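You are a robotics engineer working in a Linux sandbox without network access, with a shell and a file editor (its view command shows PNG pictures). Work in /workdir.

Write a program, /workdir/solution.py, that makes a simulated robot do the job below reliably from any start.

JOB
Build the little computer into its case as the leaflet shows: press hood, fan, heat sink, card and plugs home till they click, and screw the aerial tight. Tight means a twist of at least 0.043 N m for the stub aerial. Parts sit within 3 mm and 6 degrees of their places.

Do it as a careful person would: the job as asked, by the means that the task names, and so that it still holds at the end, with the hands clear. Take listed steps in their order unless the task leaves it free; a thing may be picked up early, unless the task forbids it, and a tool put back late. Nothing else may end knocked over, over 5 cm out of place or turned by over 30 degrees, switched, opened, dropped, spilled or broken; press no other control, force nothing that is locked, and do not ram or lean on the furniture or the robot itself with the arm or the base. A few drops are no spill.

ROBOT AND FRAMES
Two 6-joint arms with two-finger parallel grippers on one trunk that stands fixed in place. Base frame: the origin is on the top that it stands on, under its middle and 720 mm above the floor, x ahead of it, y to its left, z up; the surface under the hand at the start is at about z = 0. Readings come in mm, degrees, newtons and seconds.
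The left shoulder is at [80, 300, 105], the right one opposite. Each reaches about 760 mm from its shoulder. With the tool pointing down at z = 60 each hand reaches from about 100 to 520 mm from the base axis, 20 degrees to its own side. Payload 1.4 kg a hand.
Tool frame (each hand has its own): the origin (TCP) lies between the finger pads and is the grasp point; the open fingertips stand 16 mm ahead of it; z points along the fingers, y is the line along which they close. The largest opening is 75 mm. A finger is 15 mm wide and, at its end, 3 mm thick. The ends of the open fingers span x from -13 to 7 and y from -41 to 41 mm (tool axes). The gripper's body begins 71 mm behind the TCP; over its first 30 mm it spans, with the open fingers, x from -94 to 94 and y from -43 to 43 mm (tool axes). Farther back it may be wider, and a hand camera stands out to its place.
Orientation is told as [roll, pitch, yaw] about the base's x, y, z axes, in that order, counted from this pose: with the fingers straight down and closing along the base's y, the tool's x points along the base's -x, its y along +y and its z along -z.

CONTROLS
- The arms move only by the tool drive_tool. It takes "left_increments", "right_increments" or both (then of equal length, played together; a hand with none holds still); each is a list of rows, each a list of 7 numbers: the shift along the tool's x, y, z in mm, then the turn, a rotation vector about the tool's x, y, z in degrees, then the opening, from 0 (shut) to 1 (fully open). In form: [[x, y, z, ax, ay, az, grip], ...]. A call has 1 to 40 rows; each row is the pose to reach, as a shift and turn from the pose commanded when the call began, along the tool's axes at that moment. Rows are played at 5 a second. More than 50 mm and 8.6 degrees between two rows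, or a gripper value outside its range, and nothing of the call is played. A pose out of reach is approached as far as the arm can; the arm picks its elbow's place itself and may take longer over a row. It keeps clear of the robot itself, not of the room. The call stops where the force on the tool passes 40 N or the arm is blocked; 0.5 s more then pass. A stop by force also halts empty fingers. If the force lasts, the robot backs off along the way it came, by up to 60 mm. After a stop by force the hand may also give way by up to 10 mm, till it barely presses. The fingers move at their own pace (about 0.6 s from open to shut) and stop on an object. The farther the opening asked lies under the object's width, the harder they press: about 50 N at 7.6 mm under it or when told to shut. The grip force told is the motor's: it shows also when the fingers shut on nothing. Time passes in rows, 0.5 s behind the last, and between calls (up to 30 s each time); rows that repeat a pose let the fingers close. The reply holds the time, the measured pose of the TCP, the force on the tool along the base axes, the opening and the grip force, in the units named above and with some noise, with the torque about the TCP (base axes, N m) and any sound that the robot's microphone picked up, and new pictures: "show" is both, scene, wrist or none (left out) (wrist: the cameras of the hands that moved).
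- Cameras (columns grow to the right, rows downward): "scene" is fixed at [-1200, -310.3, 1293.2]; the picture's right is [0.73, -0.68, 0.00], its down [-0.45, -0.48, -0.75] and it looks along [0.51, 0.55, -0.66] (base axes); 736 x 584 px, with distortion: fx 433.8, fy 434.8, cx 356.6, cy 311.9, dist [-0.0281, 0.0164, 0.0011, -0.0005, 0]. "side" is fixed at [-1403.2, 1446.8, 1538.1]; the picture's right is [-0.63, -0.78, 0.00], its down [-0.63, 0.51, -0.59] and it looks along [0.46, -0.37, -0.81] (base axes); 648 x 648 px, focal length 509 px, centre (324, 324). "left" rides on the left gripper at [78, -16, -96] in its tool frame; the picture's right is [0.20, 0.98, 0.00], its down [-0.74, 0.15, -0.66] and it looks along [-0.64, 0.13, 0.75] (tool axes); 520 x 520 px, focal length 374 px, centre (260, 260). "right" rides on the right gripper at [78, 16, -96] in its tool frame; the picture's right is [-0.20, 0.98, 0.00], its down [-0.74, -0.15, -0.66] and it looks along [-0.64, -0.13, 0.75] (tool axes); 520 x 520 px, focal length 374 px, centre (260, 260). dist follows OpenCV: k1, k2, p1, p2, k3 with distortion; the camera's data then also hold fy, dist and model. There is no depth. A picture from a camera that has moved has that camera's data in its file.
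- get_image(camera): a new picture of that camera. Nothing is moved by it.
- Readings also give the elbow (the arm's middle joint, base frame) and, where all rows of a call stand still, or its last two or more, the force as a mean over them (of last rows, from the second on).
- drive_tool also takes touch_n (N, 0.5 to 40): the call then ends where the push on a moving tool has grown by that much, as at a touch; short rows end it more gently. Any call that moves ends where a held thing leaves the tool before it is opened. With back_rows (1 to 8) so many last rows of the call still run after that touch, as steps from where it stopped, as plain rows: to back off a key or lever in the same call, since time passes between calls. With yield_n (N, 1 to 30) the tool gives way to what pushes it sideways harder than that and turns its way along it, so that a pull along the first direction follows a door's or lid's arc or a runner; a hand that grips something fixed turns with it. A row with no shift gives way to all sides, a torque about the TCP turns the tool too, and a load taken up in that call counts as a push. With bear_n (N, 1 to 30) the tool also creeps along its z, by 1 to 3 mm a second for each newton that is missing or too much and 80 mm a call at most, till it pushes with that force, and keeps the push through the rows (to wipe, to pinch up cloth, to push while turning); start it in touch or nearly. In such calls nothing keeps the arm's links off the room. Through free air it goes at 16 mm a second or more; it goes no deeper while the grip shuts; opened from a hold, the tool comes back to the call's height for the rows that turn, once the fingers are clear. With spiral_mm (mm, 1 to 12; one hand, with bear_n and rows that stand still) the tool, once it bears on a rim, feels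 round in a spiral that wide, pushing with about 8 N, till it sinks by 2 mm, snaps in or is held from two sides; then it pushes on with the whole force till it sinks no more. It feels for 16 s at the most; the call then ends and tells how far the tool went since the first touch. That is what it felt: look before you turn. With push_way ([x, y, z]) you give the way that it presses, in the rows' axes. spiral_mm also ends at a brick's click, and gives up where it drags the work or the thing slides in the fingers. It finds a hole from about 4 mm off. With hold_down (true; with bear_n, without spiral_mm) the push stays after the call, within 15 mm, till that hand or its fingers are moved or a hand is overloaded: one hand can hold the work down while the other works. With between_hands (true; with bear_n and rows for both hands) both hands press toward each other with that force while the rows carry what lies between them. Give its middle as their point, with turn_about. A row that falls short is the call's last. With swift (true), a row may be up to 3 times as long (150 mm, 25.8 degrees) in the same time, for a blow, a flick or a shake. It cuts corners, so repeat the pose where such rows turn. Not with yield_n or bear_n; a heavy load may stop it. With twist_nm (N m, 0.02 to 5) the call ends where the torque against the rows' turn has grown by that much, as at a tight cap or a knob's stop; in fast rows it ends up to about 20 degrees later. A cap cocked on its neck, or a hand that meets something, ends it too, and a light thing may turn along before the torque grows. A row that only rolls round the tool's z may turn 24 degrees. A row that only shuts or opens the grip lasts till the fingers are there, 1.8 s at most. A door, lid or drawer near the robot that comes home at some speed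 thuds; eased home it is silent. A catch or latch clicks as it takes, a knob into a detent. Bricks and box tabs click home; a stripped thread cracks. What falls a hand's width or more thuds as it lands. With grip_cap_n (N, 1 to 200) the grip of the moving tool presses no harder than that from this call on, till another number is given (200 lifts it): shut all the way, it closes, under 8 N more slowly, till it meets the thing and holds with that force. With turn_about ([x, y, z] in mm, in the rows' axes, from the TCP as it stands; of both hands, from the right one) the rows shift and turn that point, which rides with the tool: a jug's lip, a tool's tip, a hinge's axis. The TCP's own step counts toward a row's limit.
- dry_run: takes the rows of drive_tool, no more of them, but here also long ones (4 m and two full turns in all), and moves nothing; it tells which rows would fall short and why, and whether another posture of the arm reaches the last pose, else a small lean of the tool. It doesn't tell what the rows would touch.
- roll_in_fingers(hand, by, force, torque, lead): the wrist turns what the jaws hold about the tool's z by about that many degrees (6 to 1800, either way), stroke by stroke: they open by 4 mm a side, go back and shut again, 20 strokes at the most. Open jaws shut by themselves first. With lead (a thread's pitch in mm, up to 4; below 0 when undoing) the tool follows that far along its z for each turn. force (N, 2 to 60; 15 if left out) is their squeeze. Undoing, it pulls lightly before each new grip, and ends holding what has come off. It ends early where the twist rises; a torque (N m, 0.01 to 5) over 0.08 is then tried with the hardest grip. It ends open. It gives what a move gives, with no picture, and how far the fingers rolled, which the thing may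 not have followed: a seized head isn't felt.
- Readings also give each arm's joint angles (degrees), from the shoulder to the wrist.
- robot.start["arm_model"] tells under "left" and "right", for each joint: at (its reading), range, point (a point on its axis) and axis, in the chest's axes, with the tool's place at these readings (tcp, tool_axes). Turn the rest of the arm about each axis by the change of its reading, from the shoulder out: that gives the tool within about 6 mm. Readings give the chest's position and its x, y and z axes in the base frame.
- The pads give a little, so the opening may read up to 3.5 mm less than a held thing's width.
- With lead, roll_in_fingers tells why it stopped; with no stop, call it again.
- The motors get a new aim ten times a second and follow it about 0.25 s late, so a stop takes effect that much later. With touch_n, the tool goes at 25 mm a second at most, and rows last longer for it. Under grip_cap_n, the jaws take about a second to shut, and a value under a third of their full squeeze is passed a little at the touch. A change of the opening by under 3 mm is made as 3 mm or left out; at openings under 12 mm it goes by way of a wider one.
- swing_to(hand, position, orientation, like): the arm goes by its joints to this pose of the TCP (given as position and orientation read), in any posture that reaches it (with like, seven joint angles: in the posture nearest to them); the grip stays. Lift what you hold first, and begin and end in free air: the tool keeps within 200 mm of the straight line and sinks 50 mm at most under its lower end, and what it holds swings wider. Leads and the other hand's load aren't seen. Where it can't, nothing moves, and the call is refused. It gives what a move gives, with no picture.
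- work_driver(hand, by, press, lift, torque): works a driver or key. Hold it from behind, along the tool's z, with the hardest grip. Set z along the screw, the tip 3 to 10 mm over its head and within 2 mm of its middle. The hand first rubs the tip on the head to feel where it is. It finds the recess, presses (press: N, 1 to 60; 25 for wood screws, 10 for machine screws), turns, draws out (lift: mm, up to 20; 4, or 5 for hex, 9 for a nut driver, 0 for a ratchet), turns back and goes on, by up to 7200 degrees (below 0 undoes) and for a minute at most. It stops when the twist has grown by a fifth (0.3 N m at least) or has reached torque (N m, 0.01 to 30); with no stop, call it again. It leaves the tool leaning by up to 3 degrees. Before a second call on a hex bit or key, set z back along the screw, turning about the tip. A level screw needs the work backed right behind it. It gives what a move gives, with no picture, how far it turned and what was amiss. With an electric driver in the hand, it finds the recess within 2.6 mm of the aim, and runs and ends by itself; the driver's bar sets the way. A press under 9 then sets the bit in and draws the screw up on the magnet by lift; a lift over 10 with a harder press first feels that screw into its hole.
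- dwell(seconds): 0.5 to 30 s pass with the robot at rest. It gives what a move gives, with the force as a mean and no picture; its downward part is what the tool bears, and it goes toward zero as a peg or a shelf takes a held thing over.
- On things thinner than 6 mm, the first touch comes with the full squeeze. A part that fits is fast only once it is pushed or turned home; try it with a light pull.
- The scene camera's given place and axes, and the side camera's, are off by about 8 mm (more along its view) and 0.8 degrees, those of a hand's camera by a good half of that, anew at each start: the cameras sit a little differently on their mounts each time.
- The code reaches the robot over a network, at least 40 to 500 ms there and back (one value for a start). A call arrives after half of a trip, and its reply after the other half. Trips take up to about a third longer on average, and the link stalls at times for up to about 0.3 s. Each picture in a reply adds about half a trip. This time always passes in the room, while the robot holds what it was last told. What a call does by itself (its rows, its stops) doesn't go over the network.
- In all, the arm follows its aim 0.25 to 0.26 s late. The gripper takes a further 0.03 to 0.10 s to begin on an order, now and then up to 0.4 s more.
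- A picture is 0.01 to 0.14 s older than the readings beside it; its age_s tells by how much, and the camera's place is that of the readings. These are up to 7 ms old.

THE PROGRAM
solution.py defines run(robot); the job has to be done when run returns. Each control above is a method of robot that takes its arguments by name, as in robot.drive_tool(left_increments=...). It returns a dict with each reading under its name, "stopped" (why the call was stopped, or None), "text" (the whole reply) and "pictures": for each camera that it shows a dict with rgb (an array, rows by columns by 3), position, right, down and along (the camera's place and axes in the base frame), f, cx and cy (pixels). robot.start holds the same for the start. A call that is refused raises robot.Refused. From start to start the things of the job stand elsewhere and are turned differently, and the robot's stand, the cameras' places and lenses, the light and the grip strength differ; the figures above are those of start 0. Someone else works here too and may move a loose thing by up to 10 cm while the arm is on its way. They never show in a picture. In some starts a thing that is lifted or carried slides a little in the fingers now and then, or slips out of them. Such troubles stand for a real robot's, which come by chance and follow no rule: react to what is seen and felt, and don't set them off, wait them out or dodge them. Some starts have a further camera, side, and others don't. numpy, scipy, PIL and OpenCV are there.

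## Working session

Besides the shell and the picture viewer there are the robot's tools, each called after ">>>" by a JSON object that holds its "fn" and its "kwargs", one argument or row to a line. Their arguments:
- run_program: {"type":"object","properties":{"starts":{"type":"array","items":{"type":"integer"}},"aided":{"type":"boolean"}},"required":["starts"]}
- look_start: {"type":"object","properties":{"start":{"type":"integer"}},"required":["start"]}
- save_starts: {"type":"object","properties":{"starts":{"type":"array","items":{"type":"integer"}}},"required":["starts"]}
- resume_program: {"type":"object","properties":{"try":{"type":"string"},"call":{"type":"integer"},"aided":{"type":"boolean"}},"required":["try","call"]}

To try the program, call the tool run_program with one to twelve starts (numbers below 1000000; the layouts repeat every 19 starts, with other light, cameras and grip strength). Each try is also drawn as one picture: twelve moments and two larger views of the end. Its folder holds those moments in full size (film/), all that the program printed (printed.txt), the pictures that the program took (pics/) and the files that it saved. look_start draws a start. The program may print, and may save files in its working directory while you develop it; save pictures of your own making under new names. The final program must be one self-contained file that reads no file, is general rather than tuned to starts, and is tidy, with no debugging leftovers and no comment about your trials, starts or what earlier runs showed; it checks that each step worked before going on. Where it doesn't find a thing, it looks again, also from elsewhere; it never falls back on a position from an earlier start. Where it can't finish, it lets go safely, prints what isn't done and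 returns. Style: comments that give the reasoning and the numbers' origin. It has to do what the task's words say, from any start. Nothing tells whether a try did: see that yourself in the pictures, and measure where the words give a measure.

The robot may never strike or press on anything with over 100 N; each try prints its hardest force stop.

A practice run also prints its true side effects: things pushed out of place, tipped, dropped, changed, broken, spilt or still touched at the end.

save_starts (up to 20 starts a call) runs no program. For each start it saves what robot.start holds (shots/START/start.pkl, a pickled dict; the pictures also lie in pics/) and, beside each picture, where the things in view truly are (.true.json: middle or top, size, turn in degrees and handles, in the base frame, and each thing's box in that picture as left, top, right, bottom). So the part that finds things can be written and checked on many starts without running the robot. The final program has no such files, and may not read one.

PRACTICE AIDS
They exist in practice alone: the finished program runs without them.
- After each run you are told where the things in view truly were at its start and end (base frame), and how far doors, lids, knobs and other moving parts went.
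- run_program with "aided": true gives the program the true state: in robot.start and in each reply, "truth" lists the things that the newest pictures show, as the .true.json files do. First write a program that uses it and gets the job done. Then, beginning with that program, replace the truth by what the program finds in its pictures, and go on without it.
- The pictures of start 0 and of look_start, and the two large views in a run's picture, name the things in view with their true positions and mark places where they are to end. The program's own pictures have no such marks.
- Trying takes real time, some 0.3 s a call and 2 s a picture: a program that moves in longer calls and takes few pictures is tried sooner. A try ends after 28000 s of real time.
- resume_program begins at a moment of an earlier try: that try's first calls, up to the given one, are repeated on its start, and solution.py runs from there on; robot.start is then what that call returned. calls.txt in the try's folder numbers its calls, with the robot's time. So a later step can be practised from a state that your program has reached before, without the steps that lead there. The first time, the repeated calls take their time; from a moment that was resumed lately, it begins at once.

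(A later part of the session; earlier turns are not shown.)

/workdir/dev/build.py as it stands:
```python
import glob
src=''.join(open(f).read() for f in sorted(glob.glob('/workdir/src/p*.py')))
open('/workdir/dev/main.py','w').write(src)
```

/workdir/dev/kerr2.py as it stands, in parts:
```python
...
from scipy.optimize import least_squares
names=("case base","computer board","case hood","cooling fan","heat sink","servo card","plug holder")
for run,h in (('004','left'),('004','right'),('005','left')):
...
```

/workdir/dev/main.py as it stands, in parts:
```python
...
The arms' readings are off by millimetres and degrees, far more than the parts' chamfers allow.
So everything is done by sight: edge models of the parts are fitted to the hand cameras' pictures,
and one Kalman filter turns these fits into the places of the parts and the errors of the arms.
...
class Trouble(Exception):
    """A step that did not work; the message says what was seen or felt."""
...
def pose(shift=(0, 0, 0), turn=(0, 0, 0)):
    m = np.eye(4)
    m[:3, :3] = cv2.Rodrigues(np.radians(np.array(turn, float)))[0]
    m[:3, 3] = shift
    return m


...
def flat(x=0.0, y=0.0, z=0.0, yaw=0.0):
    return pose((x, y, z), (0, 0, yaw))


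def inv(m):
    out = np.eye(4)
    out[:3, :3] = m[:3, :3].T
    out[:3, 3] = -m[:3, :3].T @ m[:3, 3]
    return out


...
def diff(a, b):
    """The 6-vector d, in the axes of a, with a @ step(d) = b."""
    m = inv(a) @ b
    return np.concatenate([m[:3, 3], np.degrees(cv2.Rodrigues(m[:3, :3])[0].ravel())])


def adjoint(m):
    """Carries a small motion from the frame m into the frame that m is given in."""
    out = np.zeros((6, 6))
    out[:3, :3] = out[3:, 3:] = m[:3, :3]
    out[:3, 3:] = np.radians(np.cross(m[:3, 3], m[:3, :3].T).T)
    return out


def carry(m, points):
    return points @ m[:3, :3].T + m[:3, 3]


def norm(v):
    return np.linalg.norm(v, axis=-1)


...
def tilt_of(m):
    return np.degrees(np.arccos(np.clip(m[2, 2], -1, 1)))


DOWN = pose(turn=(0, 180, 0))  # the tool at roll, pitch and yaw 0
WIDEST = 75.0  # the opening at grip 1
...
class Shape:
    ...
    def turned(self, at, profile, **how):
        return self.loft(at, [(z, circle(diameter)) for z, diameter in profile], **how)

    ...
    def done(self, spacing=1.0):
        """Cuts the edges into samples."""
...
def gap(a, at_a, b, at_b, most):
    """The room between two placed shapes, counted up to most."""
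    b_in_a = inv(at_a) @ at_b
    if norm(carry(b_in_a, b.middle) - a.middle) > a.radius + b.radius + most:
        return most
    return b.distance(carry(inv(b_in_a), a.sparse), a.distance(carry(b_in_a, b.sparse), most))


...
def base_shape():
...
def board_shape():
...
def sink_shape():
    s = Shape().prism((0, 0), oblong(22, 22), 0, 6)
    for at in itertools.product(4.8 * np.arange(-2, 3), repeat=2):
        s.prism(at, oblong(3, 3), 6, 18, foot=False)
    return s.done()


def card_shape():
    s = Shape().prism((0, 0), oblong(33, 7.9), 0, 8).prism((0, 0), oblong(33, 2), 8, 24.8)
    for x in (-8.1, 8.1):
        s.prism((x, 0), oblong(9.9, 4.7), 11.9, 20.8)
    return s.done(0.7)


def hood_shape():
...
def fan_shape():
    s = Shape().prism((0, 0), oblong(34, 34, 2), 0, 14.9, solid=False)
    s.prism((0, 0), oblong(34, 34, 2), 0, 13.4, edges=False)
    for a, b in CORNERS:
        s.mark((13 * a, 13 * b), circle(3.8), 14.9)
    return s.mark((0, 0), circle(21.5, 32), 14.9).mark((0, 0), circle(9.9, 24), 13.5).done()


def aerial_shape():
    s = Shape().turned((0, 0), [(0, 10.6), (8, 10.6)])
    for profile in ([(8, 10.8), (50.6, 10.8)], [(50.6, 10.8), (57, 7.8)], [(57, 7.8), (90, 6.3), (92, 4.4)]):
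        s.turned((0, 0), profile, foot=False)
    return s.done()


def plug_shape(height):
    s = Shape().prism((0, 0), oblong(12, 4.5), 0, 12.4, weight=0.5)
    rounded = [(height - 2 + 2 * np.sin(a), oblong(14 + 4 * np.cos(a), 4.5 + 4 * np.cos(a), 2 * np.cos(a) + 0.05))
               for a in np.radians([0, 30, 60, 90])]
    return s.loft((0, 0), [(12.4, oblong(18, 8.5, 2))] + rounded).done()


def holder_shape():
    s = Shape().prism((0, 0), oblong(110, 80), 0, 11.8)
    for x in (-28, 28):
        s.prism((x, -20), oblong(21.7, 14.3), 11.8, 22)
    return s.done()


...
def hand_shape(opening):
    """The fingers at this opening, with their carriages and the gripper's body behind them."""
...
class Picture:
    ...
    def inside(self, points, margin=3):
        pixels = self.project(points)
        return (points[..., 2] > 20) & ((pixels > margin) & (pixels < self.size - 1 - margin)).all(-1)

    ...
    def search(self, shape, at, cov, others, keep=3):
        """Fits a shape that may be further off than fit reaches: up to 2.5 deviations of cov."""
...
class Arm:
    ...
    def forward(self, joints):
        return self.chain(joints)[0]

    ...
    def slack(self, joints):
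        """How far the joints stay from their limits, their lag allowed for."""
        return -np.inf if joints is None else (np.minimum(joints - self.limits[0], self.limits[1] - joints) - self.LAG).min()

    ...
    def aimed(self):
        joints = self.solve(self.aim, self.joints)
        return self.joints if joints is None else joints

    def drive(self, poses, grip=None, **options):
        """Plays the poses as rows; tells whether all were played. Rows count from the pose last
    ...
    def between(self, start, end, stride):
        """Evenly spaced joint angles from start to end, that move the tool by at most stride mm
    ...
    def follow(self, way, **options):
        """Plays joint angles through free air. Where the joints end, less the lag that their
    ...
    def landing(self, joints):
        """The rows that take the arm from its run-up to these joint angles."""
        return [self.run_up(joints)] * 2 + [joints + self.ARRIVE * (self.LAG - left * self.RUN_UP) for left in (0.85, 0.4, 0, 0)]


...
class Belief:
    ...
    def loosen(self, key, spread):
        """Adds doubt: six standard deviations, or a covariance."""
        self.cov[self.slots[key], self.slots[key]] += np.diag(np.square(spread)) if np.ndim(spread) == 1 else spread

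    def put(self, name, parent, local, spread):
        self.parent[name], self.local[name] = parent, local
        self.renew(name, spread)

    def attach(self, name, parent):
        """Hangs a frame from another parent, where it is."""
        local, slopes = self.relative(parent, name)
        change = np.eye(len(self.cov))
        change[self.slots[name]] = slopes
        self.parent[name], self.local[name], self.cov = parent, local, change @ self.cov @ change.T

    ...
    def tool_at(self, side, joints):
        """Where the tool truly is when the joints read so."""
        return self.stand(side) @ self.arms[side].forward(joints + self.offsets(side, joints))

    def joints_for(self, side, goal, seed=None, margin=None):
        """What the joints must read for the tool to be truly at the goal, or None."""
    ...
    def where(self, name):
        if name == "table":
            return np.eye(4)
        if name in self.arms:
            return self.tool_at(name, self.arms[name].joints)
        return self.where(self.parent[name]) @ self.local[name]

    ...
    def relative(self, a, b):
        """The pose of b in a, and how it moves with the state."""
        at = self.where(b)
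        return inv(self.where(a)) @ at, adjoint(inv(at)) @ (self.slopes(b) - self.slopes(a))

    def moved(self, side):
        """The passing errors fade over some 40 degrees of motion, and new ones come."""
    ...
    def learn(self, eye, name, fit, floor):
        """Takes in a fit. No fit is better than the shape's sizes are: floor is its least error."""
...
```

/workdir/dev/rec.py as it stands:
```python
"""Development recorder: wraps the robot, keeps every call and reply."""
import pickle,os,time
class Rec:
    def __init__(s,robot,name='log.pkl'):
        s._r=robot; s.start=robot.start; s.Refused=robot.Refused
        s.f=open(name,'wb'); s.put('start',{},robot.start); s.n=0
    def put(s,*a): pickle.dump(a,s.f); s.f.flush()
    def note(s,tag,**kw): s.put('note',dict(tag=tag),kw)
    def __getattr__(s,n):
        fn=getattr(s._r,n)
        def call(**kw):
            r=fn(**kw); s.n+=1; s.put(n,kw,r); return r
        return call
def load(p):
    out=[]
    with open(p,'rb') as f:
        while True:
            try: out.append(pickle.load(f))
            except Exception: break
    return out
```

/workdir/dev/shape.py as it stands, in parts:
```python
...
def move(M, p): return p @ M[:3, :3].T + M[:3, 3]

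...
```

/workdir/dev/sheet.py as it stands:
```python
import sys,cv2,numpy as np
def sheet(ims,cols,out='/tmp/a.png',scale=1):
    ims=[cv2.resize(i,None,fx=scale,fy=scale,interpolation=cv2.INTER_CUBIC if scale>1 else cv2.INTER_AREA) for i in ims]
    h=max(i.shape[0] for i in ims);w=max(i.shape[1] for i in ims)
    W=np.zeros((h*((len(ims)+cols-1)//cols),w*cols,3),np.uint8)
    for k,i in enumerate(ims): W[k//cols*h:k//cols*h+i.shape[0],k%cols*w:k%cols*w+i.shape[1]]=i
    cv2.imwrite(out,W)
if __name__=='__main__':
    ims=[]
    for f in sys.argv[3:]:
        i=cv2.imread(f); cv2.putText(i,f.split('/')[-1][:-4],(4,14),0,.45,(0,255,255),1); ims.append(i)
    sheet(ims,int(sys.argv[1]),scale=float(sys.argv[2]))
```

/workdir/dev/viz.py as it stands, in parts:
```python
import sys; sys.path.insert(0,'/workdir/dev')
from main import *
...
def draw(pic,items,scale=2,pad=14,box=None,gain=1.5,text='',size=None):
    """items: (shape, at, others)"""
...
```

```bash
cd /workdir/src; cat > p4_cell.py <<'E'


# ---------------------------------------------------------------------------------------------
# The parts, in the leaflet's order.

@dataclass
class Part:
    name: str
    shape: Shape
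    host: str = None      # what it goes onto ...
    seat: tuple = None    # ... and where, in the host's frame
    turns: tuple = (0,)   # the yaws in which it fits there
    lead: float = 0.0     # how far over its seat it first meets its pins, socket or stud
    shaft: float = 0.0    # from how far over its seat it has to come straight down
    holds: tuple = ()     # x, y, height of the fingertips, yaw of the closing line from y, width


QUARTERS = (0, 90, 180, 270)
PARTS = {part.name: part for part in (
    Part("base", base_shape()),
    Part("holder", holder_shape()),
    # The board lies too flat to take by its edges: its two USB sockets make a handle.
    Part("board", board_shape(), "base", (0, 0, 15.9), (0,), 7.1, 15, ((22, -8.5, 5, 0, 25.7), (22, -8.5, 5.5, 90, 16))),
    Part("heat sink", sink_shape(), "board", (-18, -8, 1.9), QUARTERS, 4.1, 18, ((0, 0, 5, 0, 22), (0, 0, 5, 90, 22))),
    Part("card", card_shape(), "board", (-14, 19, 1.9), (0, 180), 6.1, 22, ((0, 0, 12, 0, 4.7), (0, 0, 10, 90, 33))),
    Part("hood", hood_shape(), "base", (0, 0, 10), (0,), 9, 36, ((0, 0, 24, 0, 58.7),)),
    Part("fan", fan_shape(), "hood", (-18, -8, 37.8), QUARTERS, 6, 15, ((0, 0, 4, 0, 34), (0, 0, 4, 90, 34))),
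    Part("aerial", aerial_shape(), "board", (26, 18, 8.7), tuple(range(0, 360, 20)), 8.2, 27,
         tuple((0, 0, 41, yaw, 10.8) for yaw in range(0, 180, 20))),
    Part("receiver", plug_shape(49.3), "board", (22.05, 0, 2.9), (0,), 12.4, 30, ((0, 0, 33, 90, 18),)),
    Part("stick", plug_shape(57.3), "board", (22.05, -17, 2.9), (0,), 12.4, 30, ((0, 0, 41, 90, 18),)),
)}
IN_HOLDER = {"aerial": (30.2, 20, 11.8), "receiver": (28, -20, 12), "stick": (-28, -20, 12)}
TIPS = np.array([-1.5, 0, 16])  # the middle of the fingers' ends, in the tool's frame
MAST = Shape().turned((-20, 0), [(0, 130), (700, 130)]).done(8)  # the robot's own trunk


# ---------------------------------------------------------------------------------------------
# The robot at its table: seeing, and getting about.

class Cell:
    GOOD = 0.45            # the least score of a true fit; false ones of small shapes reach 0.4
    OVERHEAD = 80          # the things about that are not modelled are lower than this
    LYING = (25, 25, 0.3, 0.2, 0.2, 15)  # how far off a thing on the table is looked for
    SLIPPING = (3, 0.4, 3, 1, 6, 1)      # and one in the fingers, in the tool's axes

    def __init__(self, robot):
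        self.robot = robot
        self.arms = {side: Arm(robot, side) for side in ("left", "right")}
        self.belief = Belief(self.arms)
        self.held = {side: None for side in self.arms}
        self.seated = set()

    def known(self):
        return [name for name in PARTS if name in self.belief.parent]

    def picture(self, side):
        """The picture that came with the arm's last move, or else a new one."""
        arm = self.arms[side]
        if side not in arm.reply["pictures"]:
            arm.reply["pictures"] = self.robot.get_image(camera=side)["pictures"]
        self.belief.moved(side)
        return Picture(arm.reply["pictures"][side])

    def hiders(self, side, but):
        """What may hide a shape from this camera, each grown by the doubt about its place."""
        to_eye = inv(self.belief.where(side + " eye"))
        things = [(PARTS[name].shape, to_eye @ self.belief.where(name), 0.3) for name in self.known() if name != but]
        return things + [(hand_shape(round(self.arms[side].opening)), to_eye @ self.belief.where(side), 1.0)]

    def see_fingers(self, side, picture):
        """The open fingers show how the camera sits on its hand."""
        at, slopes = self.belief.relative(side + " eye", side)
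        fit = picture.search(hand_shape(self.arms[side].opening), at, slopes @ self.belief.cov @ slopes.T, [])
        if fit.score > 0.5:
            self.belief.learn(side + " eye", side, fit, (0.3, 0.3, 0.3, 0.5, 0.5, 0.5))
        return fit.score > 0.5

    def play_of(self, name):
        """How the part may have got away from where it is believed to be, as a covariance."""
        parent = self.belief.parent[name]
        if parent in self.arms:
            to_part = adjoint(inv(self.belief.local[name]))
            return to_part @ np.diag(np.square(self.SLIPPING)) @ to_part.T
        return np.diag(np.square((6, 6, 0.1, 0.05, 0.05, 4) if parent == "table" else (1, 1, 2, 1.5, 1.5, 2)))

    def see(self, side, picture, name):
        """Measures a part in the picture; tells whether it was there."""
        belief, shape, eye = self.belief, PARTS[name].shape, side + " eye"
        at, slopes = belief.relative(eye, name)
        cov, others = slopes @ belief.cov @ slopes.T, self.hiders(side, name)
        fit = picture.search(shape, at, cov, others, keep=2)
        if fit.score < 0.75:
            wide = picture.search(shape, at, cov + self.play_of(name), others)
            if wide.score > max(fit.score + 0.05, self.GOOD):
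                belief.loosen(name, self.play_of(name))
                fit = wide
        self.last = name, fit, others, at
        if fit.score < self.GOOD or fit.pixels < 80:
            return False
        belief.learn(eye, name, fit, (0.12, 0.12, 0.15, 0.12, 0.12, 0.1))
        return True

    def look(self, side, *names):
        """Measures the parts in a new picture; returns those that were not seen."""
        picture = self.picture(side)
        return [name for name in names if not self.see(side, picture, name)]

    def obstacles(self, side, but=()):
        things = [(PARTS[name].shape, self.belief.where(name)) for name in self.known()
                  if name not in but and self.belief.parent[name] != side]
        other = "left" if side == "right" else "right"
        return things + [(MAST, np.eye(4)), (hand_shape(75), self.belief.where(other))]

    def is_free(self, side, way, floor, margin):
        """Whether the hand and its load keep over the floor, and clear of all, at these joint angles."""
        moving = [(hand_shape(round(self.arms[side].opening)), np.eye(4))]
        if self.held[side]:
            moving.append((PARTS[self.held[side]].shape, self.belief.local[self.held[side]]))
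        things = self.obstacles(side)
        for joints in way:
            tool = self.belief.tool_at(side, joints)
            for shape, local in moving:
                at = tool @ local
                if carry(at, shape.sparse)[:, 2].min() < floor:
                    return False
                if any(gap(shape, at, other, other_at, margin) < margin for other, other_at in things):
                    return False
        return True

    def climb(self, side, joints, height):
        """Joint angles straight up from these, until the tool is at this height. Far out, the
        wrist's range ends, and the tool leans."""
        way, tool = [joints], self.belief.tool_at(side, joints)
        rise = height - tool[2, 3]
        for up in np.linspace(0, rise, int(np.ceil(rise / 25)) + 1)[1:] if rise > 1 else ():
            joints = self.belief.joints_for(side, flat(z=up) @ tool, joints, margin=3)
            if joints is None:
                break
            way.append(joints)
        return way

    def route(self, side, start, end):
        """A way from start to end: straight up, across at the least height that is free, straight down."""
        arm = self.arms[side]
        far = norm(arm.forward(start)[:2, 3] - arm.forward(end)[:2, 3]) > 40
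        for height in range(100 if far else 40, 280, 20):
            up, down = self.climb(side, start, height), self.climb(side, end, height)[::-1]
            middle = (up[-1] + down[0]) / 2
            for bend in (None, (0, -15, 8, 0, 0, 0), (0, 12, -16, 0, 0, 0)):  # straight, drawn in, or further out
                stops = [up[-1], down[0]] if bend is None else [up[-1], middle + bend, down[0]]
                across = [up[-1]] + [q for a, b in zip(stops, stops[1:]) for q in arm.between(a, b, 25)]
                if (bend is None or arm.slack(stops[1]) > 0) and self.is_free(side, across, self.OVERHEAD if far else 10, 12):
                    # The arm runs 0.25 s behind and would cut the corners: it waits a row at each.
                    return up + ([up[-1]] if len(up) > 1 else []) + stops[1:] + ([down[0]] if len(down) > 1 else []) + down[1:]
        raise Trouble(f"no free way for the {side} arm")

    def play(self, side, stops, last=(), **options):
        """Moves through the stops, then plays the rows last."""
        arm = self.arms[side]
        way = [q for a, b in zip([arm.aimed()] + stops, stops) for q in arm.between(a, b, 45)]
        if not arm.follow(way + list(last), **options):
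            raise Trouble(f"the {side} arm was stopped: {arm.reply['stopped'] or 'out of reach'}")

    def reach(self, side, goal):
        joints = self.belief.joints_for(side, goal)
        if self.arms[side].slack(joints) < 0:
            raise Trouble(f"the {side} arm cannot reach {goal[:3, 3].round()}")
        return joints

    def travel(self, side, joints, **options):
        arm = self.arms[side]
        self.play(side, self.route(side, arm.joints, joints)[1:], [joints], **options)

    def land(self, side, goal, **options):
        """A short, exact move."""
        arm, joints = self.arms[side], self.reach(side, goal)
        run_up = np.clip(arm.run_up(joints), arm.limits[0] + 2, arm.limits[1] - 2)
        rise = self.belief.where(side)[2, 3] - self.belief.tool_at(side, run_up)[2, 3]
        stops = self.climb(side, joints, goal[2, 3] + rise)[:0:-1] if rise > 15 else []
        self.play(side, stops + [run_up], np.clip(arm.landing(joints), arm.limits[0] + 2, arm.limits[1] - 2)[1:], **options)
E
cat > p6_job.py <<'E'


# ---------------------------------------------------------------------------------------------
# The job.

@dataclass
class Plan:
    side: str
    grasp: np.ndarray  # the tool in the part's frame
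    width: float
    turn: float        # the part's yaw on its host
    merit: float


class Job(Cell):
    PARKED = np.array([-15, -10, 104, 80, 90, 0])
    SPARE = 14  # how much wider than a part the fingers open to take it

    def seat_of(self, part, turn):
        return self.belief.where(part.host) @ flat(*part.seat, turn)

    def grasps(self, part):
        for (x, y, z, yaw, width), flip, lean in itertools.product(part.holds, (0, 180), (0, 10, -10, 20, -20)):
            if not (lean and part.name == "aerial"):
                # A leaning finger's end dips by half its width times the sine.
                tips = flat(x, y, z + 6.3 * abs(np.sin(np.radians(lean))), yaw + flip)
                yield tips @ DOWN @ pose(turn=(0, lean, 0)) @ pose(-TIPS), width, lean

    def ease(self, side, part, tool, width, rise):
        """How well the hand stands at this pose and rise over it: the least of its joints' slack
        (degrees) and of twice the room round its fingers (mm), up to 12."""
        arm, least = self.arms[side], 12.0
        for up in (0, rise):
            least = min(least, arm.slack(self.belief.joints_for(side, flat(z=up) @ tool)) - 1.5)
            if least < 0:
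                return least
        hand = hand_shape(min(round(width + 6), 75))
        return min(least, 2 * min(gap(hand, tool, other, at, 8) for other, at in self.obstacles(side, [part.name])) - 1)

    def plans(self, part):
        found = []
        for side in self.arms:
            for grasp, width, lean in self.grasps(part):
                at_pick = self.ease(side, part, self.belief.where(part.name) @ grasp, width, 20)
                for turn in part.turns if at_pick > 0 else ():
                    at_seat = self.ease(side, part, self.seat_of(part, turn) @ grasp, width, part.shaft)
                    if at_seat > 0:
                        found.append(Plan(side, grasp, width, turn, min(at_pick, 6) + at_seat - 0.4 * abs(lean)))
        return sorted(found, key=lambda plan: -plan.merit)

    def park(self, side):
        if np.abs(self.arms[side].joints - self.PARKED).max() > 5:
            self.travel(side, self.PARKED)

    def over(self, side, goal, height, **options):
        """Travels to a place over the goal, with the tool at about this height."""
        self.park("left" if side == "right" else "right")
        self.travel(side, self.climb(side, self.reach(side, goal), height)[-1], **options)

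    def pick(self, part, plan):
        side, arm, belief = plan.side, self.arms[plan.side], self.belief
        around = [name for name in ("holder",) if belief.parent[part.name] == name]
        goal = belief.where(part.name) @ plan.grasp
        self.over(side, goal, max(100, goal[2, 3] + 50), grip=(plan.width + self.SPARE) / WIDEST, show="wrist")
        for _ in range(4):
            if part.name in self.look(side, *around, part.name):
                raise Trouble(f"the {part.name} is not where it was")
            goal = belief.where(part.name) @ plan.grasp
            error = diff(goal, belief.where(side))
            if norm(error[:3]) < 1.8 and norm(error[3:]) < 1.5:
                break
            self.land(side, goal, show="wrist")
        arm.drive([arm.aim] * 2, grip=0, show="wrist")
        if not plan.width - 5 < arm.opening < plan.width + 2:
            raise Trouble(f"the fingers shut to {arm.opening} mm on the {part.name}")
        belief.attach(part.name, side)
        belief.loosen(part.name, self.play_of(part.name) / 16)
        self.held[side] = part.name
        self.look(side, part.name)

    def line_up(self, part, plan, height):
        """Brings the held part to hang this far over its seat; returns how far off it stays."""
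        side, belief = plan.side, self.belief
        hosts = ["base"] + [part.host] * (part.host != "base")
        for _ in range(6):
            missing = self.look(side, *hosts, part.name)
            goal = flat(z=height) @ self.seat_of(part, plan.turn)
            error = diff(goal, belief.where(part.name))
            print("  line up", part.name, error.round(2), missing)
            if norm(error[:2]) < 0.6 and abs(error[2]) < 1.5 and norm(error[3:]) < 0.8:
                break
            self.land(side, goal @ inv(belief.local[part.name]), show="wrist")
        return error
E
cat > /workdir/dev/hooks.py <<'E'
"""Development hooks: logs, overlays, truth-based finding."""
import sys,os,time,pickle; sys.path.insert(0,'/workdir/dev')
import main
from viz import *
from rec import Rec
TRUE={'base':'case base','holder':'plug holder','board':'computer board','heat sink':'heat sink','card':'servo card','hood':'case hood','fan':'cooling fan','aerial':'stub aerial','receiver':'trackball receiver','stick':'memory stick'}
def extra(r): return [l for l in r['text'].split('\n') if not l.startswith(('left_','right_','chest','time','head')) and 'joints allow' not in l]
def truth_of(r,name):
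    for t in r.get('truth') or []:
        if t['name']==TRUE[name]: return t
class Log(Rec):
    def __getattr__(s,n):
        fn=Rec.__getattr__(s,n)
        def call(**kw):
            r=fn(**kw); s.last=r; e=extra(r) if 'text' in r else []
            if (e and n!='get_image') or r.get('stopped'): print(f'   [{s.n} {n} t={r.get("time_s")}]',r.get('stopped'),e,flush=True)
            return r
        return call
def install(job):
    os.makedirs('ov',exist_ok=True)
    cls=type(job); see0=cls.see; look0=cls.look
    def see(self,side,picture,name,*a,**k):
        t=time.process_time(); before=self.belief.local[name]
        ok=see0(self,side,picture,name,*a,**k); _,fit,others,at=self.last
        print(f'   see {self.robot.n} {name} {fit.score:.2f} px {fit.pixels:.0f} innov',diff(at,fit.at) if fit.score else None,'own',diff(before,self.belief.local[name]),f'{time.process_time()-t:.2f}s','' if ok else 'FAIL',flush=True)
        self._items.append((PARTS[name].shape,fit.at if fit.score else at,others)); self._txt+=f'\n{name} {fit.score:.2f}'; self._pic=picture
        self.robot.note('fit',name=name,side=side,at=fit.at,score=fit.score,info=fit.info,joints=self.arms[side].joints,world=self.belief.where(name))
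        return ok
    def look(self,side,*names,**k):
        self._items=[]; self._txt=f'{self.robot.n}'
        out=look0(self,side,*names,**k)
        if self._items: cv2.imwrite(f'ov/{self.robot.n:03d}.jpg',draw(self._pic,self._items,size=760,text=self._txt,pad=25),[1,92])
        return out
    cls.see=see; cls.look=look; job._items=[]; job._txt=''
def from_truth(job,r):
    for name in PARTS:
        t=truth_of(r,name)
        if t and name not in job.belief.parent and name not in IN_HOLDER:
            job.belief.put(name,'table',flat(*t['centre'][:2],0,t['yaw']),(.5,.5,.2,.1,.1,.5))
            if name=='holder':
                for n,p in IN_HOLDER.items(): job.belief.put(n,'holder',flat(*p),(.5,.5,.3,.7,.7,1.5))
def save(job,tag):
    rob=job.robot; job.robot=None
    rep={}
    for h,a in job.arms.items(): a.robot=None; rep[h]=a.reply; a.reply=None
    st={k:v for k,v in job.__dict__.items() if k not in('last','_items','_pic')}
    pickle.dump(st,open(f'state_{rob.n:03d}_{tag}.pkl','wb'))
    job.robot=rob
    for h,a in job.arms.items(): a.robot=rob; a.reply=rep[h]
    print('STATE',rob.n,tag,'t',rob.last.get('time_s'),'cpu',round(time.process_time(),1),flush=True)
def restore(robot,path):
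    job=Job.__new__(Job); job.__dict__.update(pickle.load(open(path,'rb'))); job.robot=robot
    robot.n=int(os.path.basename(path).split('_')[1])
    for a in job.arms.values():
        a.robot=robot; a.reply=dict(robot.start); a.reply['pictures']={}
    robot.last=robot.start
    return job
E
cat > /workdir/solution.py <<'E'
import sys; sys.path.insert(0,'/workdir/dev')
from hooks import *
def survey(job):
    robot=job.robot
    from_truth(job,robot.start)
    for side in job.arms:
        print('fingers',job.see_fingers(side,job.picture(side)))
    for side in job.arms: job.play(side,[job.PARKED])
    for side in job.arms:
        for j1 in (-45,0,45):
            q=np.array([j1,-20,105,75,55,90.]); job.play(side,[q],[q],grip=0,show='wrist'); robot.note('survey',side=side)
            from_truth(job,robot.last); pic=job.picture(side)
            eye=inv(job.belief.where(side+' eye'))
            names=[n for n in('base','hood','board','holder','fan','heat sink','card') if n in job.belief.parent and pic.inside(carry(eye@job.belief.where(n),PARTS[n].shape.sparse)).mean()>.6]
            job.look(side,*names)
        job.play(side,[job.PARKED])
def run(robot):
    robot=Log(robot); job=Job(robot); install(job); B=job.belief
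    survey(job); save(job,'survey')
    part=PARTS['board']; t=time.process_time(); plans=job.plans(part); print(len(plans),time.process_time()-t,[(p.side,p.width,round(p.merit,1)) for p in plans[:6]])
    if not plans: return
    plan=plans[0]; side=plan.side; arm=job.arms[side]
    job.pick(part,plan); print('opening',arm.opening,arm.reply[side+'_finger_force'],diff(inv(plan.grasp),B.local[part.name])); save(job,'picked')
    job.over(side,job.seat_of(part,plan.turn)@plan.grasp,100,show='wrist')
    job.line_up(part,plan,part.lead+3); save(job,'lined')
    job.land(side,job.seat_of(part,plan.turn)@inv(B.local[part.name]),show='wrist')
    job.look(side,'base',part.name); print('seat error',diff(job.seat_of(part,plan.turn),B.where(part.name)),arm.reply[side+'_ft_force'])
    arm.drive([arm.aim]*2,grip=(plan.width+8)/75); B.attach(part.name,'base'); job.held[side]=None
    job.play(side,job.climb(side,arm.joints,90)[1:],show='wrist'); job.look(side,'base',part.name); print('seat error',diff(job.seat_of(part,plan.turn),B.where(part.name)))
    save(job,'board')
E
cd /workdir/dev; python build.py; cat > /tmp/t4.py <<'E'
import sys,time,pickle; sys.path.insert(0,'/workdir/dev')
from hooks import *
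import json
class R: pass
for s in range(19):
    r=R(); r.start=pickle.load(open(f'/workdir/shots/{s}/start.pkl','rb'))
    tr=[]
    for c in('scene','side','left','right'):
        f=f'/workdir/shots/{s}/pics/000_{c}.true.json'
        if os.path.exists(f): tr+=json.load(open(f))['things']
    job=Job(r); from_truth(job,dict(truth=tr)); out=[]; t=time.time()
    for a in job.arms.values(): a.joints=job.PARKED*1.
    for name,part in PARTS.items():
        if not part.host: continue
        if name in job.belief.parent:
            P=job.plans(part); out.append(f'{name}:'+(f'{P[0].side[0]}{P[0].merit:.0f}/{tilt_of(P[0].grasp@DOWN):.0f}' if P else 'NONE'))
        else: out.append(name+':?')
        job.belief.put(name,part.host,flat(*part.seat),np.ones(6))
    print(s,' '.join(out),round(time.time()-t,1))
E
python /tmp/t4.py
```

```text
0 board:l11/0 heat sink:l15/0 card:l17/0 hood:l13/0 fan:l13/0 aerial:r12/0 receiver:r8/0 stick:r11/10 2.0
1 board:NONE heat sink:l15/0 card:r17/0 hood:NONE fan:r13/0 aerial:r18/0 receiver:r11/0 stick:r11/0 2.2
2 board:l15/0 heat sink:l15/0 card:r15/0 hood:l17/0 fan:r10/0 aerial:r10/0 receiver:l9/0 stick:l12/10 1.8
3 board:r16/0 heat sink:? card:r17/0 hood:NONE fan:r13/0 aerial:r16/0 receiver:r9/0 stick:r7/10 2.0
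4 board:l16/0 heat sink:l15/0 card:l17/0 hood:l16/0 fan:l13/0 aerial:r18/0 receiver:l4/10 stick:l8/20 2.4
5 board:r16/0 heat sink:r15/0 card:r14/10 hood:r14/10 fan:r12/0 aerial:? receiver:? stick:? 1.0
6 board:l16/0 heat sink:l15/0 card:l17/0 hood:l18/0 fan:l13/0 aerial:NONE receiver:r5/20 stick:r8/20 2.0
7 board:r14/0 heat sink:l15/0 card:l17/0 hood:l-0/20 fan:r9/10 aerial:r12/0 receiver:l7/10 stick:l11/10 1.9
8 board:l16/0 heat sink:l15/0 card:? hood:l18/0 fan:l13/0 aerial:r18/0 receiver:NONE stick:l10/0 2.1
9 board:l16/0 heat sink:NONE card:? hood:l18/0 fan:NONE aerial:r18/0 receiver:r11/0 stick:l13/0 1.6
10 board:l15/0 heat sink:l15/0 card:r14/10 hood:l18/0 fan:l13/0 aerial:r18/0 receiver:NONE stick:l8/20 2.2
11 board:? heat sink:r15/0 card:r17/0 hood:l10/10 fan:? aerial:? receiver:? stick:? 0.7
12 board:r12/10 heat sink:l15/0 card:r4/20 hood:l18/0 fan:l13/0 aerial:r18/0 receiver:NONE stick:l5/20 2.1
13 board:r15/0 heat sink:NONE card:l11/10 hood:l18/0 fan:l13/0 aerial:l18/0 receiver:l11/0 stick:l11/0 2.1
14 board:l16/0 heat sink:? card:r17/0 hood:l18/0 fan:? aerial:r14/0 receiver:NONE stick:l13/0 1.6
15 board:r15/0 heat sink:r15/0 card:r17/0 hood:r18/0 fan:r13/0 aerial:? receiver:? stick:? 1.0
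16 board:l16/0 heat sink:l15/0 card:r16/0 hood:NONE fan:r13/0 aerial:r14/0 receiver:r11/0 stick:l14/10 2.0
17 board:l16/0 heat sink:l15/0 card:l17/0 hood:NONE fan:l13/0 aerial:r10/0 receiver:r7/10 stick:r11/10 1.9
18 board:l15/0 heat sink:l15/0 card:r17/0 hood:l12/10 fan:r13/0 aerial:r18/0 receiver:NONE stick:NONE 2.0
```

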